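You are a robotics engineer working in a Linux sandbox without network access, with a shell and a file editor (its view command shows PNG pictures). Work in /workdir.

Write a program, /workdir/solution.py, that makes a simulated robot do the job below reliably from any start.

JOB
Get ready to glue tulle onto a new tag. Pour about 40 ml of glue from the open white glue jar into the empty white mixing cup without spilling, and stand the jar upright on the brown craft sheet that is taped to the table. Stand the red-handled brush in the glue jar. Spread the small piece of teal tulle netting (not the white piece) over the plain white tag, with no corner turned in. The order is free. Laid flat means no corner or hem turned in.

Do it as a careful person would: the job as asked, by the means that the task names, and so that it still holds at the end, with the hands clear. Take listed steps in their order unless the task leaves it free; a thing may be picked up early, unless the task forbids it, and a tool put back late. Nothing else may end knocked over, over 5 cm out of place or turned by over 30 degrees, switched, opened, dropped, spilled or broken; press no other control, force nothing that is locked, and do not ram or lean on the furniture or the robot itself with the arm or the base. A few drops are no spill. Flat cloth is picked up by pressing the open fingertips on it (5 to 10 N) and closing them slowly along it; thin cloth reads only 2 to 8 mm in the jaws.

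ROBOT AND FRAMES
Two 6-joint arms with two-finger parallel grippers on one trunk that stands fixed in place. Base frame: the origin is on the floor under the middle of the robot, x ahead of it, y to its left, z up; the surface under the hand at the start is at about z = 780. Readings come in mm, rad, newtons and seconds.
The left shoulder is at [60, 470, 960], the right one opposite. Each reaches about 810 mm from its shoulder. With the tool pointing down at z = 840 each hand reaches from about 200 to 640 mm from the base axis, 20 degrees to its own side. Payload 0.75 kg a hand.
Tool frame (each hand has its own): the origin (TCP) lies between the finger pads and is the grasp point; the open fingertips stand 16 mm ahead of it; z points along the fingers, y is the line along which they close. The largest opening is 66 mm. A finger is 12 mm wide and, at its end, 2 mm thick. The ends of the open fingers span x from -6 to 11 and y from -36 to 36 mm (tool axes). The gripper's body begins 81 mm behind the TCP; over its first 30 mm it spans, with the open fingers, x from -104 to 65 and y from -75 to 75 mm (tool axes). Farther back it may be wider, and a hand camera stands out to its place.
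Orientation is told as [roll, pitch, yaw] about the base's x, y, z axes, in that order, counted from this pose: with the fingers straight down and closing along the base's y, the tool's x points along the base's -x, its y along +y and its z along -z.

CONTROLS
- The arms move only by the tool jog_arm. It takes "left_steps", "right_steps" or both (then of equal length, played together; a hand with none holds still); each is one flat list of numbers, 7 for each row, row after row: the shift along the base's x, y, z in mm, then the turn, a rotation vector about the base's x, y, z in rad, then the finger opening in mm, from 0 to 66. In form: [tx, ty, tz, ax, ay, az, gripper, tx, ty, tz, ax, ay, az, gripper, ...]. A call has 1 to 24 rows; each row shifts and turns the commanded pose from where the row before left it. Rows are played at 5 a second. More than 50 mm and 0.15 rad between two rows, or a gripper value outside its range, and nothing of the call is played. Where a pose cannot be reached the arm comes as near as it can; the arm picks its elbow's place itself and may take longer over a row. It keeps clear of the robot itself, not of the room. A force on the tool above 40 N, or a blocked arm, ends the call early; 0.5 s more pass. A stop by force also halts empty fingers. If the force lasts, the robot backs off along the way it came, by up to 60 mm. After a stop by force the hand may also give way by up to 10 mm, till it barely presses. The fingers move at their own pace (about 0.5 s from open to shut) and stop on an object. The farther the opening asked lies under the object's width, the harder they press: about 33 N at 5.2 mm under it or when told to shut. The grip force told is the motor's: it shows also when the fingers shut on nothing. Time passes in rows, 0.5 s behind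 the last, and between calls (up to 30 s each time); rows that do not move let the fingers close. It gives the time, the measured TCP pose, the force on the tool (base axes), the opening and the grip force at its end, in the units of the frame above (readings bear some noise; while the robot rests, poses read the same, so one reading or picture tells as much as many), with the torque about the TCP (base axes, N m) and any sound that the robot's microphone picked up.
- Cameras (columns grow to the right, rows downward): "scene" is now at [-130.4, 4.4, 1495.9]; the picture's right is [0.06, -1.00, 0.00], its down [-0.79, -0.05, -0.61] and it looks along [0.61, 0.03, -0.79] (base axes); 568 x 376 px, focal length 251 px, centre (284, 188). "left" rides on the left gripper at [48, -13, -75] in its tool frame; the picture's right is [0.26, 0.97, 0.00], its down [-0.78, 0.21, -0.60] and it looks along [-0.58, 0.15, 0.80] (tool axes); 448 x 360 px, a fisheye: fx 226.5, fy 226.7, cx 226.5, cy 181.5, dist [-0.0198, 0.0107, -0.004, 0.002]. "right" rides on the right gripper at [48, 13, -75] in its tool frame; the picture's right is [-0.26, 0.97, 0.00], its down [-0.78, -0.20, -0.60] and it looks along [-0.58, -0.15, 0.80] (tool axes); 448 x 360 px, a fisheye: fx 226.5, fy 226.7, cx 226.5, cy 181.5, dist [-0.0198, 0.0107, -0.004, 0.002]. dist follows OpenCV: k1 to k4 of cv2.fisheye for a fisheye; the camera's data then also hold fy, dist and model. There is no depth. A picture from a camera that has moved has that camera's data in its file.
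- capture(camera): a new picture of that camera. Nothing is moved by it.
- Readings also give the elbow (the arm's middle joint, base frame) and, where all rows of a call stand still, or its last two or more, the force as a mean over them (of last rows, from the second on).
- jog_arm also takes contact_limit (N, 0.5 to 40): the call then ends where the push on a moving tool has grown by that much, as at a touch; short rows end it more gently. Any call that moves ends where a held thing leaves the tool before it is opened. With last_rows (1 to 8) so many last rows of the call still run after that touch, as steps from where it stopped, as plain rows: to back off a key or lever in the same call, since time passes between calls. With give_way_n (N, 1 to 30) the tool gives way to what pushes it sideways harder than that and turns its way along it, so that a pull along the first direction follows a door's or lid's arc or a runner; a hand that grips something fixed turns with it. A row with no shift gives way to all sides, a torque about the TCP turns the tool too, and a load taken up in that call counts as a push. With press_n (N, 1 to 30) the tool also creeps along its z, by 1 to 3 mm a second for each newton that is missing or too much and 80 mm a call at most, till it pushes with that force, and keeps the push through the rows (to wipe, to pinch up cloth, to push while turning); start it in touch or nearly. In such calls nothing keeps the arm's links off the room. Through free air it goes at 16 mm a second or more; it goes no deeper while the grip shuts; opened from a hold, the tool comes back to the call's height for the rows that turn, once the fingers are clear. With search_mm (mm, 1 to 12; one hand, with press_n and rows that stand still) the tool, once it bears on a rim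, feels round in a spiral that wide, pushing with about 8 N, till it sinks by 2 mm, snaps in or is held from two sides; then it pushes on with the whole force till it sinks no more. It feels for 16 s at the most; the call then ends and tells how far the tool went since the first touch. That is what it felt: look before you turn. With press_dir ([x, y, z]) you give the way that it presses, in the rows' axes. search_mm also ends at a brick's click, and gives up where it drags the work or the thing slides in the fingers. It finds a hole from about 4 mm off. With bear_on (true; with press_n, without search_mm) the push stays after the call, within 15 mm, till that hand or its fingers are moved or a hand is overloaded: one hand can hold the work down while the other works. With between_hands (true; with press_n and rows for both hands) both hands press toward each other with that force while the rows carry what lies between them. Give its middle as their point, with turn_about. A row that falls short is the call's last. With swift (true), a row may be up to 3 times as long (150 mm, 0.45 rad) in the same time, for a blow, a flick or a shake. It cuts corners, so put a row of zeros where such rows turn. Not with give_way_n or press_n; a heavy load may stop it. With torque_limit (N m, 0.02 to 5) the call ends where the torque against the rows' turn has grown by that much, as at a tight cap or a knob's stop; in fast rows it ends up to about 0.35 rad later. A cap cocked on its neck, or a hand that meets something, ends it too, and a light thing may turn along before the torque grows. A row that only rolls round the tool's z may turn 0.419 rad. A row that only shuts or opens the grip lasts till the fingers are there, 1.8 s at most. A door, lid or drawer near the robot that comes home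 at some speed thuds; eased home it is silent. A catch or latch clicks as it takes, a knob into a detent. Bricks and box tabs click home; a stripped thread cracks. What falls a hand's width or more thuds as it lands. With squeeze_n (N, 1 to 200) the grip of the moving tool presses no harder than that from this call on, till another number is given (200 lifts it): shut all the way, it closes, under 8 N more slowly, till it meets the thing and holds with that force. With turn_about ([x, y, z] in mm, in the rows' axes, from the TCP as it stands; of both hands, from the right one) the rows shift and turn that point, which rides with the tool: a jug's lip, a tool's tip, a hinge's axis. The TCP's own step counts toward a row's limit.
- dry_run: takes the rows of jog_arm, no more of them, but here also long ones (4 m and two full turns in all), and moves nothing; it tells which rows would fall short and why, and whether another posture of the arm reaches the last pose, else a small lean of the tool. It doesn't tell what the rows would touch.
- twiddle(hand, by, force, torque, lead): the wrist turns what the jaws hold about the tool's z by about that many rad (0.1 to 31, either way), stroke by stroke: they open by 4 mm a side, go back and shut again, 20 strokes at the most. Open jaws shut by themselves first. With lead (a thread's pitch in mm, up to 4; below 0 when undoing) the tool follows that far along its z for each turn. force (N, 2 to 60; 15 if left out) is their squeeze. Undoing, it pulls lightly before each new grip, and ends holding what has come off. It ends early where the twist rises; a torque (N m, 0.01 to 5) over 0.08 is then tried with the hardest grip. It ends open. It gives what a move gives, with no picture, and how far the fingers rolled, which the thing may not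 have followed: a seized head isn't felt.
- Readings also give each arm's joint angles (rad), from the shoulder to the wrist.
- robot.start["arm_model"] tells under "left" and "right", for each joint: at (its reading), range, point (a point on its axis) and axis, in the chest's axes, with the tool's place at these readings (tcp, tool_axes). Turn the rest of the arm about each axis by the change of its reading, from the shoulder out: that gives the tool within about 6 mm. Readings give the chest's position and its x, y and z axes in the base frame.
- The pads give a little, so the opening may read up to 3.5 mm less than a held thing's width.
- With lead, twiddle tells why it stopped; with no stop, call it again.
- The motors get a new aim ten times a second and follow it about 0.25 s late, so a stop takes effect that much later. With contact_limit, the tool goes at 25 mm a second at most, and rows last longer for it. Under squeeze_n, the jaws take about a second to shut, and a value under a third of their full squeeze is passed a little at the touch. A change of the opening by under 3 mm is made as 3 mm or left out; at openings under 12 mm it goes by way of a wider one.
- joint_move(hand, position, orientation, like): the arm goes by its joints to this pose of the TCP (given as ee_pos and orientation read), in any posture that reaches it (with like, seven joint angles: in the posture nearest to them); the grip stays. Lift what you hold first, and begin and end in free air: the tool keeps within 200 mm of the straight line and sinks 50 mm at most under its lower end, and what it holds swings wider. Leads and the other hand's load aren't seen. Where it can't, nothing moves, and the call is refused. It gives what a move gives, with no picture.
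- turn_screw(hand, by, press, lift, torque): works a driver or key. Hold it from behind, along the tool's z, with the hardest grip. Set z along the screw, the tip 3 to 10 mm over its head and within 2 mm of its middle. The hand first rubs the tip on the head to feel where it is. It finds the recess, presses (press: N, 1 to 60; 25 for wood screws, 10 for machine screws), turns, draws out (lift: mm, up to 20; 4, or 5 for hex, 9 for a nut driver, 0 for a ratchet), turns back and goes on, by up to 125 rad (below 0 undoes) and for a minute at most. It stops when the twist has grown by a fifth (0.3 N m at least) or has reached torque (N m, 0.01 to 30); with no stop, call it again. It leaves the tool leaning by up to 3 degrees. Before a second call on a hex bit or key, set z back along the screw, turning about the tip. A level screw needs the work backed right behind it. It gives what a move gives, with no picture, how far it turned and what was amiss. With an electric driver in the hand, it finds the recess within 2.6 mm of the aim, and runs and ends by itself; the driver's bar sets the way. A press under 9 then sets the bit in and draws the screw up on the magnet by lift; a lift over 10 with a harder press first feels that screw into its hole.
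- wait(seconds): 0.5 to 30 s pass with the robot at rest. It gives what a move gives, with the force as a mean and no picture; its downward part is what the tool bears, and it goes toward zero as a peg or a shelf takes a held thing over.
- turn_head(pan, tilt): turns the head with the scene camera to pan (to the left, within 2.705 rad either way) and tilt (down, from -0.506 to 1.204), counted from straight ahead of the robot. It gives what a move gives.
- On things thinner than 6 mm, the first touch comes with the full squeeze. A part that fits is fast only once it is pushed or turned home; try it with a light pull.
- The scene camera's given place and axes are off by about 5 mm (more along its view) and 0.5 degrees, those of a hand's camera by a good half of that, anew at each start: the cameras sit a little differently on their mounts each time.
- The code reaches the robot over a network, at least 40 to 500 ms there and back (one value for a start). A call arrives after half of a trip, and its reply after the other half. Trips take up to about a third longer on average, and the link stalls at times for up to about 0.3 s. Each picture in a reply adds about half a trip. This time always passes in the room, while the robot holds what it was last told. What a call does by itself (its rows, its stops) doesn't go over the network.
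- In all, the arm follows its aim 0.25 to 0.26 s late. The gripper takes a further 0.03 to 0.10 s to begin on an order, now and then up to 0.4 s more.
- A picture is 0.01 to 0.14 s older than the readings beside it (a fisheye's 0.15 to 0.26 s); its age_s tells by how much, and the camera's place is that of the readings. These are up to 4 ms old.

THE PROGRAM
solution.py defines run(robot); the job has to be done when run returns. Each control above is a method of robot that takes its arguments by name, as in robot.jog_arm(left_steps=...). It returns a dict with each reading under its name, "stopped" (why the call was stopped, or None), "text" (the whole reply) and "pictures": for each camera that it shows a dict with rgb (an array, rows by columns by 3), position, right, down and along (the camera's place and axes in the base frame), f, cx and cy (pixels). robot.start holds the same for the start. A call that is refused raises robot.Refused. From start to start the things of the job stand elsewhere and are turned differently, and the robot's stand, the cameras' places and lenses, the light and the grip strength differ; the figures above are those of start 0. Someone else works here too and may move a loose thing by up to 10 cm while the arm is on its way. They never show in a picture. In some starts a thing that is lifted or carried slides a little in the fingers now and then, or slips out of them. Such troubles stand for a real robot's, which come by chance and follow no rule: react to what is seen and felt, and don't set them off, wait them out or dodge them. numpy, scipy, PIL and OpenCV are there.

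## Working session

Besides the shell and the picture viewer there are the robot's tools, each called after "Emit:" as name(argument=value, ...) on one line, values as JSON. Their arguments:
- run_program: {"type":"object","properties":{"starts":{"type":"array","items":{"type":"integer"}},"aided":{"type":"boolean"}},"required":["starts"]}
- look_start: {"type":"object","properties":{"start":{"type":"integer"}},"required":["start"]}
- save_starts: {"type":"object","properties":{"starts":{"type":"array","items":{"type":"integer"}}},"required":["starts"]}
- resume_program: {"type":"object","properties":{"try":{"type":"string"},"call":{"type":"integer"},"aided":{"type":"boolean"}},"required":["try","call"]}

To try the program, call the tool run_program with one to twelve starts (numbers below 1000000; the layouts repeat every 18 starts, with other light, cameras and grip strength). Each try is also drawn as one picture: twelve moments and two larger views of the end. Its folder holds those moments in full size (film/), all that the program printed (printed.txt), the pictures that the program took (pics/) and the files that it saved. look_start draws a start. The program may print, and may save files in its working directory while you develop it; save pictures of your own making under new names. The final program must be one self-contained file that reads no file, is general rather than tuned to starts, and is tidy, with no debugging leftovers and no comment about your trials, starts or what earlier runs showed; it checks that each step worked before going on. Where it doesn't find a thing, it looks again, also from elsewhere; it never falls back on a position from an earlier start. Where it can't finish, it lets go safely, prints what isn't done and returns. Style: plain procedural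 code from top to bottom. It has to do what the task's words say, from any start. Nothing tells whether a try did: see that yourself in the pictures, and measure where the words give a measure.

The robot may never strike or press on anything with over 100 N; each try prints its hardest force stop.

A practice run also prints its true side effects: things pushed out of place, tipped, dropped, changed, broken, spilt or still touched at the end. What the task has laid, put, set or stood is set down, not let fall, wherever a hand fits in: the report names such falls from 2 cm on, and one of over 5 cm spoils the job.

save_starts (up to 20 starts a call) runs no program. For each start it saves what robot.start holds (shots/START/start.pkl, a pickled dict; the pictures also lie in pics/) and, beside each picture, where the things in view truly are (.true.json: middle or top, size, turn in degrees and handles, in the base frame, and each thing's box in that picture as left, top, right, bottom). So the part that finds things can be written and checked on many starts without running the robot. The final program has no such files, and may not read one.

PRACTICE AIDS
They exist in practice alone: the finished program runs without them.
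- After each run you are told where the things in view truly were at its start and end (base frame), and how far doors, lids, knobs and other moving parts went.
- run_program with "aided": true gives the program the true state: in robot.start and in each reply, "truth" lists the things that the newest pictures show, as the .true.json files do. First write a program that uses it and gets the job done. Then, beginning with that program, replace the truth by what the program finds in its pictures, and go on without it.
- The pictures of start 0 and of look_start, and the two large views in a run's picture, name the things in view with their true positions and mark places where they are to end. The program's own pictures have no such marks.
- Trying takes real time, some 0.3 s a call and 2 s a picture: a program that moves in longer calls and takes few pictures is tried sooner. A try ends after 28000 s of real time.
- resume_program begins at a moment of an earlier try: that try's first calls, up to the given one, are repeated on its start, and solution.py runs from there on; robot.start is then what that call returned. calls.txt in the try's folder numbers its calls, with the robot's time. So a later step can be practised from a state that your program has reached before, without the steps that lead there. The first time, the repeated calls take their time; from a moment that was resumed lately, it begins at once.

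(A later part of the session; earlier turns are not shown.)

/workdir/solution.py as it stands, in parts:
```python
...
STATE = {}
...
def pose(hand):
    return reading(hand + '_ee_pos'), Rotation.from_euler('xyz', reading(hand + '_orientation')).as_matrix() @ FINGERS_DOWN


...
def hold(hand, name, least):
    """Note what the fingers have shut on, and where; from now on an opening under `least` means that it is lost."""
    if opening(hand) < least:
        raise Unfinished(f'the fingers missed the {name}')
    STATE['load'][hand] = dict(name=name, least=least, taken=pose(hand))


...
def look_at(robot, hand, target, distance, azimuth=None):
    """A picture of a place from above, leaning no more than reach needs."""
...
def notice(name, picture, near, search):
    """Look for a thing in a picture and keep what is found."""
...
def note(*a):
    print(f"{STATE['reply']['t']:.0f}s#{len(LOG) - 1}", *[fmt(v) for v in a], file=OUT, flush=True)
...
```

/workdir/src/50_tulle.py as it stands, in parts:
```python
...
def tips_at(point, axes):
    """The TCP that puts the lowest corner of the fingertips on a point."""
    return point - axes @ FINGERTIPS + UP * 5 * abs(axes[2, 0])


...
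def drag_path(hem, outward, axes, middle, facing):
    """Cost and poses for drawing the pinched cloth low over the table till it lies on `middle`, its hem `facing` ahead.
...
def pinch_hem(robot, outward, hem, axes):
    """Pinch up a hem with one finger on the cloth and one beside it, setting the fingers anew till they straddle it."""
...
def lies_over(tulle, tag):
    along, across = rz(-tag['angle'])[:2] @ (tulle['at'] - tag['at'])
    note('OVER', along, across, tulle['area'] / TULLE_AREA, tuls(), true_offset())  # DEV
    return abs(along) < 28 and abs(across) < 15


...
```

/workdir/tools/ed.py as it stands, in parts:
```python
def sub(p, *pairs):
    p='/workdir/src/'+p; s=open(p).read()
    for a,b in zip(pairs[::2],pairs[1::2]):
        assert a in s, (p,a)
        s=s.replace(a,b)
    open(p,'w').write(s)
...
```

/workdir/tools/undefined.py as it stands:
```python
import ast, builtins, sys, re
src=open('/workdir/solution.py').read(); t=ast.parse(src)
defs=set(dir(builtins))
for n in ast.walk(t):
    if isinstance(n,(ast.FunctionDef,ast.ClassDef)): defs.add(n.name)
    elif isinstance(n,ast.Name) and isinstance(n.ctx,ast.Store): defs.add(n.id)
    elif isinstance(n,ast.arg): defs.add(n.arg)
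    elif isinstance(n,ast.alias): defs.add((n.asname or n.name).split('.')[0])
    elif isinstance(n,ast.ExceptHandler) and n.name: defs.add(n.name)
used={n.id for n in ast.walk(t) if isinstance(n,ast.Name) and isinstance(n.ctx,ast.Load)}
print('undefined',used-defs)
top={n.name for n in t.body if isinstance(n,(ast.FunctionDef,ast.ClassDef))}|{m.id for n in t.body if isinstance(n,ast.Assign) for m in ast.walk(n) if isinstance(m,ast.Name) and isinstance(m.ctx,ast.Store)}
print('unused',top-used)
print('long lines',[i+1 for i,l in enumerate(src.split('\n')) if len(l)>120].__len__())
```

```bash
cd /workdir && cat src/50_tulle.py src/60_jar.py
```

```text
# ---------------------------------------------------------------- the tulle

ON_CLOTH, BESIDE_CLOTH = 10.5, 7.5
HOVER, DRAG_HEIGHT = 105.0, 25.0
PINCH_TO_MIDDLE, PINCH_TO_SWIVEL = 29.0, 45.0
TULLE_AREA = 5200.0


def tips_at(point, axes):
    """The TCP that puts the lowest corner of the fingertips on a point."""
    return point - axes @ FINGERTIPS + UP * 5 * abs(axes[2, 0])


def lean_of(axes):
    return np.degrees(np.arccos(min(1.0, -axes[2, 2])))


def leaned_out(hand, point, axes):
    """Tool axes, leaned outward no more than the fingertips need to reach a point, and that lean in degrees."""
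    for lean in range(45):
        leaned = tipped(bearing(hand, point), np.radians(lean)) @ axes
        if in_reach(hand, tips_at(point, leaned), leaned):
            return leaned, lean
    return leaned, np.inf


def pinch_axes(outward, hem):
    """The most upright tool axes that close across a hem with both fingertips on the table; None out of reach."""
    for lean, way in product(np.radians(np.arange(0, 41, 2)), (1, -1)):
        axes = attitude(angle_of(outward) + way * np.pi / 2, lean)
        low = tips_at(hem, axes)
        if in_reach('left', low, axes, 585) and in_reach('left', low - HOVER * axes[:, 2], axes, 598):
            return axes
    return None


def drag_path(hem, outward, axes, middle, facing):
    """Cost and poses for drawing the pinched cloth low over the table till it lies on `middle`, its hem `facing` ahead.

    The hand turns as the trailing cloth does, so that the cloth is neither twisted nor pushed.
    """
    end = np.r_[(middle + PINCH_TO_MIDDLE * facing)[:2], hem[2]]
    shares = np.linspace(0, 1, 4 + int(apart(hem, end) / 7))[:, None]
    points = (1 - shares) ** 2 * hem + 2 * shares * (1 - shares) * (end - 0.4 * apart(hem, end) * facing) + shares ** 2 * end
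    yaws, pushed = [angle_of(outward)], 0.0
    for step in np.diff(points, axis=0):
        ahead, aside, _ = rz(-yaws[-1]) @ step
        pushed += max(0.0, -ahead)
        yaws.append(yaws[-1] + aside / PINCH_TO_SWIVEL)
    forced = angle_of(rz(-yaws[-1]) @ facing)
    poses, leans = [], []
    for point, yaw in zip(points, yaws + forced * shares[:, 0] ** 2):
        raised = point + UP * min(DRAG_HEIGHT, 16 + 0.3 * apart(point, end))
        leaned, lean = leaned_out('left', raised, rz(yaw - yaws[0]) @ axes)
        poses.append((tips_at(raised, leaned), leaned))
        leans.append(lean)
    gap = min(clearance(position - 8 * UP, leaned) for position, leaned in poses)
    turned = np.degrees(np.abs(np.diff(yaws)).sum())
    return 2 * pushed + np.degrees(abs(forced)) + 0.4 * turned + 0.5 * max(leans) + 5 * max(0, 15 - gap), poses


def plan_drag(tulle, tag):
    """Cost, side of the tulle to pinch, tool axes and final facing of the easiest drag onto the tag."""
    plans = [(np.inf, None, None, None)]
    for outward, hem in tulle['sides']:
        axes = pinch_axes(outward, hem)
        if axes is not None:
            awkward = 5 * max(0, 12 - clearance(tips_at(hem, axes), axes)) + 0.5 * lean_of(axes)
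            for quarter, slant in product(range(4), (0, -15, 15)):
                facing = heading(tag['angle'] + np.radians(90 * quarter + slant))
                cost = drag_path(hem, outward, axes, tag['at'], facing)[0] + awkward + 0.6 * abs(slant)
                plans.append((cost, (outward, hem), axes, facing))
    return min(plans, key=lambda plan: plan[0])


def plan_slide(tulle, tag, brush):
    """The shift that brings the tulle well into the left hand's reach, or as near as the tag and the brush allow."""
    outline = np.linspace(TAG_OUTLINE[:-1], TAG_OUTLINE[1:], 15).reshape(-1, 2)
    obstacles = [(tag['at'] + outline @ rz(tag['angle']).T[:2], 22.0),
                 (brush['at'] + np.outer(np.linspace(-70, 120, 20), brush['along']), 10.0)]
    square = np.array([outward for outward, _ in tulle['sides']]).T

    def gaps(shift):
        return np.array([((points - tulle['at'] - shift) @ square).max(1).min() - 36 - margin for points, margin in obstacles])

    shifts = [np.zeros(3)]
    for angle in np.radians(np.arange(75, 181, 15)):
        for length in range(20, 240, 5):
            if (gaps(length * heading(angle)) < np.minimum(gaps(0), 0)).any():
                break
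            shifts.append(length * heading(angle))
    return min(shifts, key=lambda shift: max(apart(tulle['at'] + shift, SHOULDER['left']), 615) + 0.2 * np.linalg.norm(shift))


def slide_tulle(robot, shift):
    """Slide the tulle over the table under the shut fingertips of the right hand."""
    move(robot, 'left', *pulled_in('left', pose('left')[0] + [0, 200, 60], pose('left')[1]))
    start = locate(robot, 'tulle', 'right')['at']
    axes, _ = leaned_out('right', start + shift + 50 * UP, attitude(bearing('right', start + shift), 0))
    move(robot, 'right', tips_at(start, axes) - HOVER * axes[:, 2], axes)
    found = notice('tulle', look(robot, 'right'), start, 40)
    if found:
        STATE['grip']['right'] = 0.0
        low = tips_at(np.r_[found['at'][:2], TABLE + 1] + 12 * unit(shift), axes)
        move(robot, 'right', low + 22 * UP, axes, within=3)
        touch_down(robot, 'right', low, axes, 2)
        count = int(np.linalg.norm(shift) / 7)
        jog(robot, 'right', [np.r_[shift / count, 0, 0, 0]] * count)
        rise(robot, 'right')
        note('  slid', shift, tuls())  # DEV
        found['at'] = found['at'] + shift
    park(robot, 'right')


def hem_offset(picture, hem, outward):
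    """How far outward of `hem` the tulle's side runs in a picture from just above it."""
    shades = against_table(picture, hem)
    clear = cv2.erode((shades[..., GREY] > -1.0).astype(np.uint8), disc(3)) > 0
    points = grid(hem, 28, 0.5, outward, np.cross(UP, outward))
    flat = sample(picture, points, np.where(clear, shades[..., TEAL], np.nan))
    flat = smooth(flat, 2)
    flat = np.minimum(flat, np.median(np.r_[flat[:, :45][np.isfinite(flat[:, :45])], 0.0]))
    counts, sums = np.isfinite(flat).sum(0), np.nansum(flat, 0)
    means = np.convolve(sums, np.ones(24), 'valid') / np.maximum(np.convolve(counts, np.ones(24), 'valid'), 1)
    steps = means[2:64] - means[26:88]
    note('  hem offset', steps.argmax() * 0.5 - 15.25, steps.max())  # DEV
    return steps.argmax() * 0.5 - 15.25 if steps.max() > 0.012 else None


def hover_over_hem(robot, tulle, side, axes):
    """Look at the chosen hem from above it; returns its outward direction, its middle and the tool axes for it."""
    STATE['grip']['left'] = ON_CLOTH + BESIDE_CLOTH
    travel(robot, 'left', tips_at(side[1], axes) - HOVER * axes[:, 2], axes, floor=900.0)
    nearer = notice('tulle', look(robot, 'left'), tulle['at'], 40)
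    if nearer and apart(nearer['at'], tulle['at']) > 25:
        raise Unfinished('the tulle was no longer in its place')
    outward, hem = max(nearer['sides'], key=lambda other: other[0] @ side[0]) if nearer else side
    better = pinch_axes(outward, hem)
    return outward, np.r_[hem[:2], TABLE + 1], better if better is not None and better[:, 1] @ axes[:, 1] > 0.9 else axes


def pinch_hem(robot, outward, hem, axes):
    """Pinch up a hem with one finger on the cloth and one beside it, setting the fingers anew till they straddle it."""
    straddle = tips_at(-outward * (ON_CLOTH - BESIDE_CLOTH) / 2, axes)
    for _ in range(3):
        move(robot, 'left', hem + straddle + 22 * UP, axes, step=15, within=2)
        offset = hem_offset(look(robot, 'left'), hem, outward)
        if offset is None:
            raise Unfinished('the tulle was no longer in its place')
        hem = hem + offset * outward
        if abs(offset) < 5:
            break
    aim = hem + straddle - 1.5 * heading(bearing('left', hem))
    for attempt in range(3):
        touch_down(robot, 'left', aim, axes, 2)
        hem[2] = (pose('left')[0] - straddle)[2]
        hem = hem + (hem_offset(look(robot, 'left'), hem, outward) or 0.0) * outward
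        miss = pose('left')[0] - straddle - hem
        note('  down', miss @ outward, miss @ np.cross(UP, outward), hem[2], tuls())  # DEV
        if attempt == 2 or -2.0 < miss @ outward < 2.5:
            break
        aim = hem + straddle - 0.7 * (pose('left')[0] - aim) * [1, 1, 0]
        rise(robot, 'left', 35)
        move(robot, 'left', aim + 15 * UP, axes, within=2)
    width = STATE['grip']['left']
    work_fingers(robot, 'left', [width] * 3 + [*np.repeat(np.arange(width - 4, 2, -4), 2), 0, 0, 0], 3)
    note('PINCH', opening('left'), ON_CLOTH - miss @ outward, 'lean', lean_of(axes), tuls())  # DEV
    hold('left', 'tulle', 0.35)


def lies_over(tulle, tag):
    along, across = rz(-tag['angle'])[:2] @ (tulle['at'] - tag['at'])
    note('OVER', along, across, tulle['area'] / TULLE_AREA, tuls(), true_offset())  # DEV
    return abs(along) < 28 and abs(across) < 15


def check_tulle(robot):
    """See that the tulle lies open over the tag; glare may hide part of it from one side, so look from up to three."""
    STATE['grip']['left'] = 66.0
    tag, placed = STATE['seen']['tag'], False
    for azimuth in (None, np.radians(110), np.radians(40)):
        picture = look_at(robot, 'left', tag['at'], 165, azimuth)
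        tag = notice('tag', picture, tag['at'], 40) or tag
        tulle = notice('tulle', picture, tag['at'], 40)
        if tulle and lies_over(tulle, tag):
            placed = True
            if tulle['area'] > 0.8 * TULLE_AREA:
                return
    if not placed:
        raise Unfinished("the tulle doesn't lie over the tag")
    print("Not done: the tulle lies on the tag, but it isn't fully open.")


def drag_tulle(robot, tulle, tag):
    """Pinch the tulle by a hem, draw it onto the tag and let go just above the tag."""
    cost, side, axes, facing = plan_drag(tulle, tag)
    awkward = side is None or lean_of(axes) > 19 or cost > 70
    if awkward and (shift := plan_slide(tulle, tag, STATE['seen'].get('brush') or locate_brush(robot, 'left'))).any():
        slide_tulle(robot, shift)
        tulle = locate(robot, 'tulle', azimuth=np.radians(-80))
        cost, side, axes, facing = plan_drag(tulle, tag)
    if side is None:
        raise Unfinished('the tulle is out of reach')
    note('plan', cost, side[0], lean_of(axes), facing, tulle['area'], tuls())  # DEV
    outward, hem, axes = hover_over_hem(robot, tulle, side, axes)
    pinch_hem(robot, outward, hem, axes)
    _, poses = drag_path(pose('left')[0] - tips_at(np.zeros(3), axes), outward, axes, tag['at'], facing)
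    move(robot, 'left', *poses[0], step=6)
    note('  lifted', pose('left')[0] - poses[0][0], tuls())  # DEV
    for first in range(1, len(poses), 10):
        follow(robot, 'left', poses[first:first + 10])
    position, axes = poses[-1]
    move(robot, 'left', position - 8 * UP + 2 * facing, axes, step=3, within=2)
    note('  laid', tuls(), reading('left_contact_force'))  # DEV
    release(robot, 'left', [6, 12, 18, 24, 24])
    move(robot, 'left', pose('left')[0] + 50 * UP, axes, step=6)
    STATE['seen']['tulle']['at'] = tag['at'].copy()


def spread_tulle(robot):
    STATE['grip']['left'] = 66.0
    tag = locate(robot, 'tag', distance=190)
    tulle = locate(robot, 'tulle', azimuth=np.radians(-80))
    if not lies_over(tulle, tag):
        drag_tulle(robot, tulle, tag)
    check_tulle(robot)


# ---------------------------------------------------------------- the jar

JAR_GRASP = attitude(0, np.radians(45), np.pi)
LIP = np.array([25.0, 0.0, 0.0])
GLUE, ENOUGH_GLUE, ML_PER_DEGREE, MEASURING_TILT = 40.0, 36.5, 5.0, 45.0
TILTS, LIP_BEHIND, LIP_ABOVE = (0, 15, 30, 45, 60, 75, 90), (80, 56, 28, 2, 0, 0, 0), (69, 71, 70, 64, 47, 33, 24)


def sight_crust(picture, guess, search):
    """The middle of the jar's mouth from close by, or None."""
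    grey = picture['shades'][..., GREY]
    middle, share = fit_rings(picture, [(grey, MOUTH_RADIUS, 0.03)], guess, search, spread=0.2)
    middle, clear = fit_crust(picture, on_plane(picture, middle, guess))
    note('  crust', middle, middle - guess, share, clear)  # DEV
    return middle if share > 0.35 and clear > 0.17 else None


def grasp_jar(robot, mouth, side):
    """Take the jar by its neck, from above and aslant, so that the camera looks into its mouth.

    The fingers point to the left of the arm's line for a `side` of 1, to its right for -1.
    """
    plans = []
    for off in (70, 55, 85, 40, 100, 25, 10, -40, -70):
        azimuth = bearing('left', mouth) + side * np.radians(off)
        axes = rz(azimuth) @ JAR_GRASP
        if in_reach('left', mouth, axes, 585) and in_reach('left', mouth + 75 * UP, axes):
            plans.append((len(plans) + 3 * max(0, 20 - clearance(mouth - 5 * UP, axes, ['cup'])), azimuth, axes))
    if not plans:
        raise Unfinished('the jar is out of reach')
    _, azimuth, axes = min(plans, key=lambda plan: plan[0])
    offset = -1.5 * heading(azimuth) - 4.5 * UP
    travel(robot, 'left', mouth + offset + 75 * UP, axes)
    for height, search in ((30, 30), (0, 10), (0, 7)):
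        mouth = sight_crust(look(robot, 'left'), mouth, search)
        if mouth is None:
            raise Unfinished('the jar was no longer in its place')
        if height or np.linalg.norm(pose('left')[0] - mouth - offset) > 2:
            move(robot, 'left', mouth + offset + height * UP, axes, step=8, within=1.5)
    work_fingers(robot, 'left', [61, 56, 0, 0, 0])
    note('jar shut', opening('left'), reading('left_grip_force'), rz(-azimuth) @ (pose('left')[0] - mouth))  # DEV
    hold('left', 'jar', 48.0)
    STATE['seen']['jar']['at'] = mouth
    STATE['mouth'] = pose('left')[1].T @ (mouth - pose('left')[0])


def jar_has_slid(picture):
    """See where the jar's mouth now sits in the fingers, and tell whether too little of the neck is left in them."""
    position, axes = pose('left')
    middle, clear = fit_crust(picture, position + axes @ STATE['mouth'], axes @ JAR_GRASP.T @ UP)
    if clear > 0.15:
        STATE['mouth'] = axes.T @ (middle - position)
    ahead, _, above = JAR_GRASP @ STATE['mouth']
    note('  grip', JAR_GRASP @ STATE['mouth'], clear, opening('left'), true_jar())  # DEV
    return above < -3 or ahead > 11


def carry_jar(robot, position, axes):
    """Carry the upright jar straight to a pose, low over the table and higher where it passes the cup."""
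    def lifted(place, tool):
        height = np.interp(apart(place, STATE['seen']['cup']['at']), [86, 102], [72, 35])
        return np.r_[place[:2], TABLE + JAR_HEIGHT + height - (tool @ STATE['mouth'])[2]], tool

    way = [pose('left')] + line(pose('left'), (position, axes), 8.0, 0.04)
    glide(robot, 'left', [lifted(*point) for point in way] + [(position, axes)], 16.0)


def pouring_pose(rim, azimuth, tilt):
    """The pose for a tilt (degrees): upright beside the cup at first, then with the lip low over the cup's middle."""
    jar = rz(azimuth) @ ry(np.radians(tilt))
    lip = rim + UP * np.interp(tilt, TILTS, LIP_ABOVE) - heading(azimuth) * np.interp(tilt, TILTS, LIP_BEHIND)
    return lip - jar @ LIP - jar @ JAR_GRASP @ STATE['mouth'], jar @ JAR_GRASP


def tilt_jar(robot, rim, azimuth, tilt, rest=0):
    """Tilt the jar on or back to an angle, and rest for some rows."""
    tilts = np.linspace(STATE['tilt'], tilt, 2 + int(abs(tilt - STATE['tilt']) / 3.5))[1:]
    STATE['tilt'] = tilt
    follow(robot, 'left', [pouring_pose(rim, azimuth, angle) for angle in [*tilts] + [tilt] * rest])


def watch_cup(robot, rim, search):
    """A picture from the hand with the jar, and the middle of the cup's rim in it."""
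    for _ in range(3):
        picture = look(robot, 'left', 2)
        if jar_has_slid(picture):
            raise Unfinished('the jar has slid in the fingers')
        seen, clear = fit_rim(picture, rim, search)
        note('  rim', seen - rim, clear)  # DEV
        if clear > 0.36:
            return picture, seen
    raise Unfinished('the cup was no longer in its place')


def pour_glue(robot, side):
    """Pour in portions, tilting a little farther each time and measuring the pool in between."""
    rim = STATE['seen']['cup']['at']
    azimuth, STATE['tilt'] = bearing('left', rim) + side * np.pi / 2, 0.0
    carry_jar(robot, *pouring_pose(rim, azimuth, 0))
    try:
        for tilt, search in ((0, 20), (22, 10), (MEASURING_TILT, 10)):
            tilt_jar(robot, rim, azimuth, tilt, 2)
            picture, seen = watch_cup(robot, rim, search)
            rim = on_plane(picture, seen, UP * np.clip(seen[2], TABLE + CUP_HEIGHT - 3, TABLE + CUP_HEIGHT + 8))
            STATE['rim'] = rim  # DEV
        tilt = max(MEASURING_TILT, STATE['steepest'] - 5)
        while STATE['glue'] < ENOUGH_GLUE:
            tilt += min((GLUE - 2 - STATE['glue']) / ML_PER_DEGREE + 0.2, 6.0)
            if tilt > 100:
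                raise Unfinished('the jar gave too little glue')
            STATE['steepest'] = tilt
            tilt_jar(robot, rim, azimuth, tilt, 12)
            tilt_jar(robot, rim, azimuth, MEASURING_TILT, 8)
            STATE['glue'] = np.median([measure_glue(*watch_cup(robot, rim, 8)) for _ in range(3)])
            note('PORTION', tilt, STATE['glue'], true_jar())  # DEV
    finally:
        if 'left' in STATE['load']:
            tilt_jar(robot, rim, azimuth, 0)


def set_jar_down(robot, spot, axes):
    """Stand the held jar on a place and see that it stands there."""
    mouth = np.r_[spot[:2], TABLE + JAR_HEIGHT]
    carry_jar(robot, mouth + 30 * UP - axes @ STATE['mouth'], axes)
    jar_has_slid(look(robot, 'left', 1))
    touch_down(robot, 'left', mouth + 4 * UP - axes @ STATE['mouth'], axes, 4)
    note('jar down', true_jar())  # DEV
    ease_off(robot, 'left')
    release(robot, 'left', [57, 62, 66, 66])
    mouth = pose('left')[0] + axes @ STATE['mouth']
    rise(robot, 'left')
    found = sight_crust(look(robot, 'left'), mouth, 20)
    STATE['seen']['jar'] = dict(at=mouth if found is None else found, standing=found is not None)
    note('JAR', true_jar())  # DEV
    if found is None:
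        raise Unfinished("the jar doesn't stand where it was set down")


def pour_and_set_down(robot):
    """Take the jar, pour what the cup still lacks and stand the jar on the craft sheet."""
    if 'sheet' not in STATE:
        locate_sheet(robot)
    STATE['grip']['left'] = 66.0
    if STATE['glue'] >= ENOUGH_GLUE and on_sheet(locate(robot, 'jar')['at'], 40):
        return
    spot = locate(robot, 'bare spot', distance=280)['at']
    rim = locate(robot, 'cup')['at']
    mouth = np.r_[locate(robot, 'jar')['at'][:2], TABLE + JAR_HEIGHT]
    side = 1 if bearing('left', mouth) < bearing('left', rim) else -1
    grasp_jar(robot, mouth, side)
    if STATE['glue'] < ENOUGH_GLUE:
        pour_glue(robot, side)
        print(f"The cup holds about {STATE['glue']:.0f} ml of glue.")
    choices = [rz(bearing('left', spot) + side * off) @ ry(-0.04) @ JAR_GRASP for off in np.radians([50, 40, 30, 20, 10])]
    above = np.r_[spot[:2], TABLE + JAR_HEIGHT + 70]
    set_jar_down(robot, spot, next((axes for axes in choices if in_reach('left', above, axes, 585)), choices[-1]))
```

```bash
cd /workdir && cat src/70_brush.py src/90_run.py src/dev.py tools/ed.py tools/e22.py
```

```text
# ---------------------------------------------------------------- the brush

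GRIP_TO_TIP = 128.0
BRUSH_IN_HAND = np.array([4.0, 0.0, 11.0])


def plan_pick(hand, point, along):
    """Tool axes for taking the handle at a point, the bristles on the camera's side; None if it is too far."""
    for lean in np.radians(np.arange(0, 25, 2)):
        for way in (1, -1):
            axes = turn(way * lean * along) @ attitude(angle_of(-along), 0)
            if all(in_reach(hand, tips_at(point + up * UP, axes), axes) for up in (-5, 55)):
                return axes
    return None


def grip_point(brush):
    return np.r_[(brush['at'] + (HANDLE_LENGTH / 2 + HEAD_LENGTH - GRIP_TO_TIP) * brush['along'])[:2], TABLE]


def locate_brush(robot, hand):
    last = STATE['seen'].get('brush')
    across = angle_of(last['along']) + np.pi / 2 if last else np.pi / 2
    toward = bearing(hand, last['at']) if last else 0.0
    return locate(robot, 'brush', hand, across if np.cos(across - toward) > 0 else across + np.pi, 240)


def pick_brush(robot, hand, brush):
    """Pinch the lying brush by its handle and lift it."""
    point, along = grip_point(brush), brush['along']
    axes = plan_pick(hand, point, along)
    if axes is None:
        raise Unfinished('the brush is out of reach')
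    note('brush', hand, point, along, np.degrees(np.arccos(-axes[2, 2])))  # DEV
    STATE['grip'][hand] = 32.0
    travel(robot, hand, tips_at(point + 55 * UP, axes), axes, floor=930.0)
    for height in (24, 24):
        picture = look(robot, hand)
        handle = red_line(picture, grid(point + 5 * UP, 70, 0.7))
        if handle is None or abs(handle[1] @ along) < 0.95:
            raise Unfinished('the brush was no longer in its place')
        offset = handle[0].mean(0) - point
        offset = (offset - (offset @ handle[1]) * handle[1]) * [1, 1, 0]
        note('  handle', offset, handle[1])  # DEV
        point = point + offset
        move(robot, hand, tips_at(point + height * UP, axes), axes, step=12, within=2)
    STATE['grip'][hand] = 24.0
    touch_down(robot, hand, tips_at(point, axes), axes, 2)
    work_fingers(robot, hand, [18] * 3 + [13] * 4 + [0] * 3, 3)
    note('brush shut', opening(hand), true_brush())  # DEV
    hold(hand, 'brush', 3.0)
    rise(robot, hand, 50)


def lay_brush_down(robot, hand, position, axes):
    """Set the held brush down in a pose in which it touches the table, and draw the hand back."""
    travel(robot, hand, position + 22 * UP, axes, step=20, floor=990.0)
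    touch_down(robot, hand, position, axes, 2)
    ease_off(robot, hand)
    release(robot, hand, [14, 26, 26])
    rise(robot, hand)


def pass_brush_nearer(robot):
    """The right hand lays the brush down within the left hand's reach."""
    park(robot, 'left')
    brush = locate_brush(robot, 'right')
    pick_brush(robot, 'right', brush)
    position, axes = STATE['load']['right']['taken']
    shift = np.array([0.0, max(-70 - position[1], 30), 0.0])
    lay_brush_down(robot, 'right', position + shift, axes)
    brush['at'] = brush['at'] + shift
    park(robot, 'right')


def watch_jar(robot, mouth, aside):
    """A picture from the right hand of the jar and what is above it, and the middle of the mouth as seen in it."""
    axes = attitude(bearing('right', mouth) + aside, np.radians(46))
    views = [sighting('right', mouth + 25 * UP, distance, axes) for distance in range(250, 480, 10)]
    travel(robot, 'right', *next((view for view in views if in_reach('right', *view)), views[-1]))
    picture = look(robot, 'right')
    middle, share = fit_rings(picture, [(picture['shades'][..., GREY], MOUTH_RADIUS, 0.03)], mouth, 110, spread=0.1)
    note('  watch', middle - mouth, share)  # DEV
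    return picture, middle if share > 0.45 else None


def brush_over(picture, mouth, down):
    """How the handle lies to the mouth in a picture, or None.

    Returns the normal of the plane through the camera and the handle, how far the mouth is off that plane,
    and how far along the brush the handle's lower end is from the mouth.
    """
    sight = unit(mouth - picture['position'])
    across = unit(np.cross(down, sight))
    handle = red_line(picture, grid(mouth - 90 * down, 130, 1.0, across, down)[:, 70:-70])
    if handle is None:
        return None
    cells, along = handle
    along = along * np.sign(along @ down)
    normal = unit(np.cross(along, cells.mean(0) - picture['position']))
    return normal, normal @ (mouth - picture['position']), -np.percentile((cells - mouth) @ along, 99.7), along


def insert_brush(robot):
    """Line the brush up with the jar's mouth under the right hand's eye, lower it to the bottom and let go."""
    mouth = np.r_[STATE['seen']['jar']['at'][:2], TABLE + JAR_HEIGHT + 5]
    azimuth = bearing('left', mouth) - np.radians(30)
    axes = attitude(azimuth, np.radians(72))
    down = axes[:, 0]
    position = mouth - (GRIP_TO_TIP + 30) * down - axes @ BRUSH_IN_HAND
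    waiting = np.r_[(mouth - 130 * heading(bearing('left', mouth)))[:2], 1030.0], attitude(azimuth, 0.4)
    travel(robot, 'left', *waiting, step=28, floor=990.0)
    move(robot, 'left', position + 20 * UP, axes)
    asides = [-0.26, 0.26]
    for _ in range(5):
        move(robot, 'left', position, axes, within=2)
        asides, sights = asides[::-1], []
        for aside in asides:
            picture, seen = watch_jar(robot, mouth, aside)
            sights.append(None if seen is None else brush_over(picture, seen, down))
        note('  sights', sights, true_brush(), true_jar())  # DEV
        if None in sights:
            STATE['seen']['jar']['standing'] = False
            raise Unfinished("the brush wasn't seen over the jar")
        shift = np.linalg.solve([sights[0][0], sights[1][0], down], [sights[0][1], sights[1][1], 0.0])
        gap = np.mean([sight[2] for sight in sights]) - HEAD_LENGTH
        note('ALIGN', axes.T @ shift, gap, true_miss())  # DEV
        position = pose('left')[0] + shift
        if np.linalg.norm(shift) < 5:
            break
    else:
        raise Unfinished("the brush couldn't be lined up with the jar")
    position = position + (gap + 80) * down
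    move(robot, 'left', position, axes, step=7, within=2.5)
    if np.linalg.norm(pose('left')[0] - position) > 12:
        move(robot, 'left', position - (gap + 80) * down, axes, step=10)
        raise Unfinished("the brush didn't go into the jar")
    look(robot, 'right'); note('brush in', true_brush(), true_jar(), true_miss())  # DEV
    release(robot, 'left', [14, 22, 40, 40])
    move(robot, 'left', pose('left')[0] - 75 * axes[:, 2], axes, step=10)
    rise(robot, 'left', 50)
    move(robot, 'left', *waiting)


def brush_is_in_jar(robot):
    """Whether the handle, pink with glue by now, crosses the jar's mouth in one of a few views."""
    for aside in (0.0, 0.26, -0.26):
        picture, mouth = watch_jar(robot, STATE['seen']['jar']['at'], aside)
        if mouth is not None:
            points = grid(mouth, 30, 1.0)
            green = smooth(sample(picture, points)[..., GREEN], 2)[np.linalg.norm(points - mouth, axis=2) < 22]
            note('BRUSH', 100 * float(np.nanmedian(green) - np.nanpercentile(green, 3)), true_brush(), true_jar())  # DEV
            if np.nanmedian(green) - np.nanpercentile(green, 3) > 0.033:
                return True
    return False


def stand_brush(robot):
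    STATE['grip']['left'] = 66.0
    if not STATE['seen'].get('jar', {}).get('standing'):
        locate(robot, 'jar')['standing'] = True
    brush = locate_brush(robot, 'left')
    if plan_pick('left', grip_point(brush), brush['along']) is None:
        pass_brush_nearer(robot)
        brush = locate_brush(robot, 'left')
    pick_brush(robot, 'left', brush)
    insert_brush(robot)
    if not brush_is_in_jar(robot):
        raise Unfinished("the brush doesn't stand in the jar")


# ---------------------------------------------------------------- the job

def let_go(robot):
    """Put back whatever the hands still hold and draw them clear of the things."""
    for hand in ('right', 'left'):
        load = STATE['load'].get(hand)
        if load and load['name'] == 'jar':
            set_jar_down(robot, STATE['seen']['jar']['at'], load['taken'][1])
        elif load and load['name'] == 'brush':
            lay_brush_down(robot, hand, *load['taken'])
        elif pose(hand)[0][2] < 900:
            release(robot, hand, [min(opening(hand) + 12, 66)] * 3)
            rise(robot, hand)
        if hand == 'right':
            park(robot, hand)


def clear_hands(robot):
    park(robot, 'left')


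def run(robot):
    STATE.update(reply=robot.start, grip=dict(left=66.0, right=66.0), lag=dict(left=np.zeros(6), right=np.zeros(6)),
                 load={}, mount={}, seen={}, glue=0.0, steepest=0.0)
    steps = (('look over the table', survey, 2),
             ('spread the tulle over the tag', spread_tulle, 7),
             ('pour the glue and stand the jar on the sheet', pour_and_set_down, 8),
             ('stand the brush in the jar', stand_brush, 5),
             ('take the hands away', clear_hands, 3))
    for text, step, attempts in steps:
        if SKIP(step): continue  # DEV
        for _ in range(attempts):
            try:
                let_go(robot)
                step(robot)
                break
            except (Unfinished, robot.Refused) as trouble:
                reason = trouble
                note('TROUBLE', str(reason))  # DEV
        else:
            print(f'Not done: {text} ({reason}).')

import pickle, sys
LOG = []
np.set_printoptions(precision=1, suppress=True, linewidth=250)
D = np.radians
OUT = open('dev.txt', 'w'); TRUE = {}
def fmt(v):
    if isinstance(v, (float, np.floating)): return f'{v:.2f}' if abs(v) < 3 else f'{v:.1f}'
    if isinstance(v, np.ndarray): return '[' + ' '.join(fmt(float(x)) for x in v.ravel()) + ']'
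    if isinstance(v, (tuple, list)): return '(' + ', '.join(fmt(x) for x in v) + ')'
    return str(v)
def absorb(things):
    for t in things or []:
        if t['name'] == 'tulle piece' and max(np.ptp(np.array(t['own_corners'])[:, :2], axis=0)) > 112 and t['centre'][0] > 560: continue
        if 'centre' in t or t['name'] == 'craft sheet': TRUE[t['name']] = t
def note(*a):
    print(f"{STATE['reply']['t']:.0f}s#{len(LOG) - 1}", *[fmt(v) for v in a], file=OUT, flush=True)
plain_look, plain_run = look, run
def look(robot, camera, tries=3):
    class Tap:
        def capture(s, camera): s.r = robot.capture(camera=camera); return s.r
    tap = Tap(); pic = plain_look(tap, camera, tries); f = sys._getframe(1); names = []
    while f and len(names) < 3: names.append(f.f_code.co_name); f = f.f_back
    LOG.append(dict(tag='<'.join(names), camera=camera, pic={k: v for k, v in pic.items() if k != 'shades'}, reply={k: v for k, v in STATE['reply'].items() if k not in ('pictures', 'text', 'arm_model')}, truth=tap.r.get('truth'), state={k: STATE.get(k) for k in ('mouth', 'rim', 'tilt')}))
    absorb(tap.r.get('truth')); STATE['absorbed'] = STATE['reply']['t']
    return pic
def truth(name):
    if STATE['reply']['t'] != STATE.get('absorbed'): absorb(STATE['reply'].get('truth'))
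    return TRUE.get(name)
NAMES = {'jar': 'glue jar', 'cup': 'mixing cup', 'tag': 'white chipboard tag', 'tulle': 'tulle piece', 'brush': 'glue brush', 'bare spot': 'craft sheet'}
def compare(name, found):
    t = truth(NAMES[name])
    return '' if not t or not found else 'err' + fmt((found['at'] - (t.get('centre') or t['top']))[:2])
def tuls():
    t = truth('tulle piece'); return t and f"T{fmt(np.array(t['centre']))} cz {[int(c[2]) - 780 for c in t['own_corners']]} top {t['top_z'] - 780} open {t['lies_open']}"
def true_offset():
    t, g = truth('tulle piece'), truth('white chipboard tag')
    return t and g and 'off' + fmt(rz(-D(g['yaw'] + 90))[:2] @ (np.array(t['centre']) - g['centre']))
def true_jar():
    t = truth('glue jar'); return t and f"J{fmt(np.array(t['centre']))} tilt {t['tilt']}"
def true_brush():
    t = truth('glue brush'); return t and f"B{fmt(np.array(t['centre']))} tilt {t['tilt']} z {t['foot_top_z']}"
def true_miss():
    b, j = truth('glue brush'), truth('glue jar')
    if not b or not j: return ''
    a = bearing('left', np.array(j['centre'])) - D(30); tilt = D(min(b['tilt'], 180 - b['tilt'])); c = np.array(b['centre'])
    return 'miss' + fmt((rz(-a) @ (c - j['centre']))[:2] - [(c[2] - 865) * np.tan(tilt), 0])
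def SKIP(step): return False
def run(robot):
    absorb(robot.start.get('truth'))
    try:
        plain_run(robot)
    except Exception as e:
        import traceback; traceback.print_exc(file=OUT); print('EXC', repr(e))
    finally:
        OUT.flush(); pickle.dump(LOG, open('log.pkl', 'wb'))
def sub(p, *pairs):
    p='/workdir/src/'+p; s=open(p).read()
    for a,b in zip(pairs[::2],pairs[1::2]):
        assert a in s, (p,a)
        s=s.replace(a,b)
    open(p,'w').write(s)
def cut(p,a,b,new):
    p='/workdir/src/'+p; s=open(p).read(); i=s.index(a); j=s.index(b,i+1) if b else len(s); open(p,'w').write(s[:i]+new+s[j:])
def dump(robot):
    cup = np.r_[STATE['rim'][:2], TABLE + CUP_HEIGHT]
    STATE['grip']['left'] = 66.0
    out = bearing('left', cup)
    for name, axes, d in (('free top', attitude(out, D(10)), 130), ('free a', attitude(out + np.pi / 2, D(42)), 150), ('free b', attitude(out - np.pi / 2, D(42)), 150)):
        try:
            travel(robot, 'left', *pulled_in('left', *sighting('left', cup, d, axes)), floor=930.0)
            for _ in range(2): look(robot, 'left', 1); LOG[-1]['tag'] = name
        except Unfinished as e: note('TROUBLE', str(e))
    cup[:2] = truth('mixing cup')['centre'][:2]
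    axes = attitude(out, 0)
    wall = cup + 36 * heading(out - np.pi / 2) - 3 * UP
    STATE['grip']['left'] = 30.0
    travel(robot, 'left', wall + 45 * UP, axes)
    move(robot, 'left', wall, axes, step=8, within=2)
    work_fingers(robot, 'left', [20, 10, 0, 0, 0])
    note('cup shut', opening('left'))
    move(robot, 'left', wall + 90 * UP, axes, step=8)
    b = D(-15)
    def at(r, z, lean):
        a = attitude(b, D(lean)); return np.r_[SHOULDER['left'][:2], 0] + r * heading(b) + z * UP + HAND * a[:, 2], a
    travel(robot, 'left', *at(400, 1150, 0), step=16)
    glide(robot, 'left', [at(430, 1100, 45), at(460, 1040, 90), at(480, 1000, 135)], 14)
    STATE['reply'] = robot.wait(seconds=15); look(robot, 'left', 1); LOG[-1]['tag'] = 'dumped'
    note('DUMPED', truth('mixing cup'))

def SKIP(step): return step is spread_tulle
job_run = plain_run
def plain_run(robot):
    job_run(robot)
    dump(robot)
```

```bash
cd /workdir && cat > /tmp/p1.py <<'EOF'
exec(open('/workdir/tools/ed.py').read())
sub('50_tulle.py',
"TULLE_AREA = 5200.0", "TULLE_AREA, HEM_TO_MIDDLE = 5200.0, 37.0",
'''    """Pinch up a hem with one finger on the cloth and one beside it, setting the fingers anew till they straddle it."""
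''', '''    """Pinch up a hem with one finger on the cloth and one beside it; returns where the hem lay by the arm's readings."""
''',
"""    hold('left', 'tulle', 0.35)
""", """    hold('left', 'tulle', 0.35)
    return hem
""",
"""    pinch_hem(robot, outward, hem, axes)
    _, poses = drag_path(pose('left')[0] - tips_at(np.zeros(3), axes), outward, axes, tag['at'], facing)
""", """    sight_error = tulle['at'] - (pinch_hem(robot, outward, hem, axes) - HEM_TO_MIDDLE * outward)
    note('  sight error', sight_error)  # DEV
    aim = tag['at'] - np.clip(0.8 * sight_error, -15, 15)
    _, poses = drag_path(pose('left')[0] - tips_at(np.zeros(3), axes), outward, axes, aim, facing)
""",
"""    tag, placed = STATE['seen']['tag'], False
    for azimuth in (None, np.radians(110), np.radians(40)):
        picture = look_at(robot, 'left', tag['at'], 165, azimuth)
        tag = notice('tag', picture, tag['at'], 40) or tag
        tulle = notice('tulle', picture, tag['at'], 40)
        if tulle and lies_over(tulle, tag):
""", """    place, placed = STATE['seen']['tag']['at'], False
    for azimuth in (None, np.radians(110), np.radians(40)):
        picture = look_at(robot, 'left', place, 165, azimuth)
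        tag, tulle = (notice(name, picture, place, 40) for name in ('tag', 'tulle'))
        if tag and tulle and lies_over(tulle, tag):
""")
sub('90_run.py', "except (Unfinished, robot.Refused) as trouble:", "except (Unfinished, robot.Refused, ValueError) as trouble:")
EOF
python3 /tmp/p1.py && ./build.sh final && python3 tools/undefined.py; awk 'length>120 {print FILENAME": "FNR": "length}' solution.py | wc -l; ls runs | tail -5; cat runs/025s36/dev.txt 2>/dev/null | head -120 || ls runs
```

```text
undefined set()
unused {'run'}
long lines 20
20
026_start65
026_start66
026_start67
026_start68
026_start69
```

```bash
cd /workdir && cat runs/025_start36/dev.txt | cut -c1-200; cat runs/025_start36/printed.txt; ls runs/025_start36; wc -l runs/025_start36/calls.txt
```

```text
16s#4   survey jar [491.6 250.0 881.9] (0.74) err[-0.42 -11.0]
16s#4   survey cup [365.5 324.5 831.4] (0.60, 0.42, 0.49, 0.66) err[3.5 -15.5]
16s#4   survey tag [373.9 97.3 776.2] (0.46, 0.43, 0.55, 0.75) err[3.9 -18.7]
16s#4   survey tulle [500.7 -16.8 782.0] (0.99) err[10.7 -15.8]
24s#5   notice tag ([373.9 102.9 782.7], 0.80) err[3.9 -13.1]
27s#6   notice tulle ([496.1 -17.5 782.0], 1.05) err[6.1 -16.5]
27s#6 OVER 171.5 6.1 1.11 T[490.0 -1.00 783.0] cz [0, 1, 1, 2] top 9.0 open 0.99 off[167.2 10.9]
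36s#7   notice tulle ([490.8 7.5 782.0], 1.00) err[0.75 8.5]
37s#8   notice tulle ([490.0 6.9 782.0], 1.04) err[0.01 7.9]
46s#8   sunk [-7.6 -9.8 10.0] [-3.3 -3.3 3.9]
48s#8   pressed [-5.6 -8.0 1.22] [-13.9 -16.5 4.8]
53s#8   slid [-60.0 0.00 0.00] T[433.0 -6.0 783.0] cz [0, 0, 1, 2] top 8.0 open 0.99
63s#9   notice tulle ([438.6 -22.8 782.0], 1.04) err[5.6 -16.8]
63s#9 plan 18.7 [-0.18 0.98 0.00] 4.0 [-0.69 0.73 0.00] 5388.0 T[433.0 -6.0 783.0] cz [0, 0, 1, 2] top 8.0 open 0.99
68s#10   notice tulle ([439.6 -22.8 782.0], 1.04) err[6.6 -16.8]
74s#11   hem offset 5.8 0.03
79s#12   hem offset 0.75 0.03
82s#12   sunk [1.29 0.50 1.51] [5.4 -8.2 8.2]
85s#12   pressed [1.29 0.60 1.51] [9.6 -11.9 6.3]
85s#13   hem offset -0.25 0.04
85s#13   down 1.90 -0.67 782.5 T[433.0 -6.0 782.0] cz [0, 1, 1, 3] top 10.0 open 1.0
88s#13 PINCH 0.60 8.6 lean 4.0 T[432.0 0.00 783.0] cz [9, 1, 1, 7] top 10.0 open 0.96
90s#13   lifted [-2.90 6.2 -2.80] T[428.0 11.0 789.0] cz [30, 0, 2, 30] top 30.0 open 0.87
99s#13   laid T[372.0 110.0 786.0] cz [16, 2, 3, 18] top 18.0 open 0.97 [-9.8 11.4 3.8]
108s#14   notice tag ([373.3 103.1 781.4], 0.73) err[3.3 -12.9]
108s#14   notice tulle ([376.1 96.4 782.0], 1.01) err[3.1 -12.6]
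108s#14 OVER 6.8 -2.63 1.01 T[373.0 109.0 784.0] cz [4, 2, 3, 7] top 11.0 open 0.99 off[7.2 -2.58]
120s#15   sheet [734.0 106.0 780.0] 0.42 0.25
126s#16   clutter 0.01 636.2
126s#16   notice bare spot ([644.0 217.8 780.0], -0.02) err[-96.0 97.8]
128s#17   clutter 0.01 633.4
128s#17   notice bare spot ([641.0 217.8 780.0], -0.02) err[-99.0 97.8]
131s#18   notice cup ([369.4 336.9 838.8], 0.70) err[7.4 -3.1]
134s#19   notice jar ([497.7 256.9 881.4], 0.85) err[5.7 -4.1]
140s#20   crust [491.8 244.9 867.1] [-5.9 -12.0 2.06] 0.82 0.31
146s#21   crust [488.0 244.9 866.8] [-3.8 -0.02 -0.22] 0.62 0.39
149s#22   crust [485.9 245.0 865.6] [-2.13 0.11 -1.23] 0.56 0.32
151s#22 jar shut 54.5 [31.7] [0.95 -1.20 -4.2]
158s#23   grip [0.27 0.21 3.8] 0.30 53.6 J[332.0 255.0 867.0] tilt 4
158s#23   rim [-6.6 -16.8 -10.8] 0.55
160s#24   grip [0.88 0.32 3.6] 0.27 53.6 J[331.0 257.0 869.0] tilt 23
160s#24   rim [1.57 3.9 4.8] 0.78
164s#25   grip [0.93 -0.07 3.4] 0.30 53.6 J[343.0 283.0 886.0] tilt 48
164s#25   rim [2.41 10.1 4.5] 0.65
170s#26   grip [0.37 -0.06 3.3] 0.27 53.6 J[346.0 293.0 890.0] tilt 47
170s#26   rim [0.59 0.99 0.34] 0.55
170s#27   grip [0.29 -0.14 3.5] 0.27 53.6 J[346.0 293.0 891.0] tilt 47
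170s#27   rim [0.66 0.96 0.14] 0.59
170s#28   grip [0.27 -0.21 3.6] 0.26 53.6 J[346.0 293.0 891.0] tilt 47
170s#28   rim [0.72 0.85 0.28] 0.59
170s#28 PORTION 51.0 10.3 J[346.0 293.0 891.0] tilt 47
178s#29   grip [0.43 0.23 3.1] 0.28 53.6 J[345.0 293.0 887.0] tilt 47
178s#29   rim [0.45 1.01 0.45] 0.62
178s#30   grip [0.23 -0.04 3.5] 0.28 53.6 J[345.0 293.0 887.0] tilt 47
178s#30   rim [0.51 1.10 0.59] 0.62
178s#31   grip [0.00 -0.18 3.4] 0.29 53.6 J[345.0 293.0 887.0] tilt 47
178s#31   rim [0.44 0.94 0.81] 0.55
178s#31 PORTION 56.7 13.4 J[345.0 293.0 887.0] tilt 47
187s#32   grip [0.52 0.20 3.2] 0.28 53.6 J[346.0 294.0 886.0] tilt 47
187s#32   rim [0.25 1.02 0.46] 0.61
187s#33   grip [0.30 -0.07 3.3] 0.28 53.6 J[346.0 294.0 887.0] tilt 47
187s#33   rim [0.26 1.01 0.43] 0.61
187s#34   grip [0.05 -0.20 3.3] 0.29 53.6 J[346.0 293.0 887.0] tilt 47
187s#34   rim [0.46 0.87 0.38] 0.62
187s#34 PORTION 61.9 23.5 J[346.0 293.0 887.0] tilt 47
197s#35   grip [0.68 0.01 3.2] 0.28 53.6 J[347.0 294.0 888.0] tilt 47
197s#35   rim [0.65 1.00 0.74] 0.61
197s#36   grip [0.61 -0.08 3.3] 0.28 53.6 J[347.0 294.0 888.0] tilt 47
197s#36   rim [0.64 1.06 1.05] 0.60
197s#37   grip [0.44 -0.21 3.5] 0.28 53.6 J[347.0 294.0 888.0] tilt 47
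197s#37   rim [0.71 1.16 0.88] 0.59
197s#37 PORTION 65.0 36.7 J[347.0 294.0 888.0] tilt 47
209s#38   grip [-0.52 0.43 2.98] 0.32 53.4 J[642.0 235.0 834.0] tilt 4
211s#38   sunk [0.02 0.72 2.26] [-4.6 2.90 4.5]
214s#38   pressed [2.12 -1.18 1.96] [5.8 -5.3 7.9]
214s#38 jar down J[650.0 234.0 824.0] tilt 3
219s#39   crust [645.3 218.2 874.8] [6.3 -0.05 5.0] 0.76 0.39
219s#39 JAR J[647.0 234.0 823.0] tilt 0
231s#40   notice brush None 
233s#41   notice brush None 
236s#42   notice brush None 
238s#43   notice brush None 
241s#44   notice brush None 
243s#45   notice brush None 
245s#46   notice brush None 
249s#47   notice brush None 
252s#48   notice brush None 
256s#49   notice brush None 
259s#50   notice brush None 
262s#51   notice brush ([302.0 -23.0 785.0], 1.00) err[-20.0 -20.0]
264s#52   notice brush ([300.0 -23.2 785.1], 1.00) err[-22.0 -20.2]
264s#52 brush left [289.5 -23.6 780.0] [1.00 0.03 0.00] 0.00
278s#53   handle [-0.01 4.4 0.00] [1.00 0.00 0.00]
281s#54   handle [0.00 1.10 0.00] [-1.00 0.00 -0.00]
288s#54   sunk [1.67 -3.4 11.2] [1.40 -5.2 5.4]
290s#54   pressed [1.87 -3.9 2.40] [-0.10 0.50 8.3]
294s#54 brush shut 6.7 B[322.0 -3.0 785.0] tilt 91 z [777.0, 793.0]
318s#55   watch [4.8 29.1 0.00] 0.72
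321s#56   watch [-1.37 26.9 -5.9] 0.71
321s#56   sights (([0.73 -0.58 -0.36], -4.0, 107.7, [-0.23 0.28 -0.93]), ([0.33 -0.86 -0.39], -5.0, 114.6, [-0.22 0.33 -0.92])) B[675.0 182.0 1010.0] tilt 20 z [921.0, 1099.0] J[647.0 234.0 823.0] til
321s#56 ALIGN [-0.00 2.11 -4.7] 61.1 miss[-7.4 -37.8]
324s#57   watch [-1.45 27.1 -6.0] 0.72
327s#58   watch [3.1 29.9 0.00] 0.70
327s#58   sights (([0.34 -0.85 -0.40], 3.9, 112.8, [-0.23 0.34 -0.91]), ([0.71 -0.59 -0.38], 7.0, 109.8, [-0.25 0.30 -0.92])) B[671.0 187.0 1012.0] tilt 22 z [924.0, 1100.0] J[647.0 234.0 823.0] tilt 
327s#58 ALIGN [0.00 6.8 5.7] 61.3 miss[-19.6 -34.7]
330s#59   watch [1.89 18.2 5.8] 0.70
333s#60   watch [-1.54 27.4 -6.3] 0.70
333s#60   sights (([0.72 -0.58 -0.38], -0.16, 109.6, [-0.25 0.29 -0.92]), ([0.31 -0.86 -0.40], -0.47, 116.7, [-0.23 0.34 -0.91])) B[681.0 187.0 1009.0] tilt 21 z [921.0, 1097.0] J[647.0 234.0 823.0] t
333s#60 ALIGN [0.00 0.62 -0.32] 63.1 miss[-6.2 -30.9]
339s#61 brush in B[660.0 222.0 879.0] tilt 19 z [790.0, 968.0] J[647.0 234.0 823.0] tilt 0 miss[11.7 -6.3]
350s#62   watch [-6.0 16.7 5.3] 0.65
350s#62 BRUSH 0.05 B[660.0 221.0 865.0] tilt 30 z [783.0, 948.0] J[647.0 234.0 823.0] tilt 0
The cup holds about 37 ml of glue.
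calls.txt
dev.txt
film
film.png
log.pkl
pics
printed.txt
solution.py
218 runs/025_start36/calls.txt
```

```bash
cd /workdir && awk 'length>120 && !/# DEV$/ {print FILENAME":"FNR": "$0}' src/[0-9]*.py
```

```text
src/10_arm.py:137:     return reading(hand + '_ee_pos'), Rotation.from_euler('xyz', reading(hand + '_orientation')).as_matrix() @ FINGERS_DOWN
src/10_arm.py:167:     """Go through poses, leading each joint by the lag that its friction causes. A stopped move is taken up again twice."""
src/20_cam.py:14:     """The least overexposed of a few new pictures, with its shades: log grey, blue over red, green over red and teal."""
src/20_cam.py:69:     """The picture's shades less those of the bare table round `middle`; where it is overexposed, dark specks count as teal."""
src/30_rings.py:141:         mouth, share = fit_rings(picture, mouth_rings[:1], on_plane(picture, middle, mouth_plane), 5 + 10 * (other == 'jar'), spread=0.1)
src/35_flat.py:44:     return dict(at=middle, angle=fit[3], score=scores.max()) if scores.max() > 0.28 and lighter > 0.1 and ring < -0.04 else None
src/35_flat.py:50:         return cv2.morphologyEx(cv2.morphologyEx(mask.astype(np.uint8), cv2.MORPH_CLOSE, disc(3)), cv2.MORPH_OPEN, disc(5))
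src/35_flat.py:61:         if strength > 0.018 and whole > 0.75 and 2400 < part.sum() and max(size) < 100 and middle[0] < 630 and middle[1] > -280:
src/35_flat.py:101:     """The middle of the craft sheet: a rectangle of its size that is redder than the table, most of all across its edges."""
src/35_flat.py:107:         edge = uniform_filter(np.tanh(np.nan_to_num(np.gradient(pale, axis=axis)) * way / 0.01), np.where([axis, 1 - axis], cells, 1))
src/35_flat.py:109:     brown = uniform_filter(((flat[..., GREEN] < -0.04) & (flat[..., GREY] > -0.9)).astype(float), cells, mode='constant')
src/40_search.py:5: SURVEY = [np.array([x, y, TABLE]) for x, y in ((360, 400), (470, 380), (470, 170), (350, 150), (410, -100), (300, -100))]
src/40_search.py:10:     """The pose with these axes in which the camera has a target `aside` degrees from the tool's z, clear of the fingers."""
src/40_search.py:18:     views = [sighting(hand, target, distance, tipped(outward, lean) @ upright) for lean in np.radians(np.arange(0, 55, 3))]
src/50_tulle.py:44:     points = (1 - shares) ** 2 * hem + 2 * shares * (1 - shares) * (end - 0.4 * apart(hem, end) * facing) + shares ** 2 * end
src/50_tulle.py:84:         return np.array([((points - tulle['at'] - shift) @ square).max(1).min() - 36 - margin for points, margin in obstacles])
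src/50_tulle.py:92:     return min(shifts, key=lambda shift: max(apart(tulle['at'] + shift, SHOULDER['left']), 615) + 0.2 * np.linalg.norm(shift))
src/50_tulle.py:139:     return outward, np.r_[hem[:2], TABLE + 1], better if better is not None and better[:, 1] @ axes[:, 1] > 0.9 else axes
src/50_tulle.py:143:     """Pinch up a hem with one finger on the cloth and one beside it; returns where the hem lay by the arm's readings."""
src/60_jar.py:154:     choices = [rz(bearing('left', spot) + side * off) @ ry(-0.04) @ JAR_GRASP for off in np.radians([50, 40, 30, 20, 10])]
```

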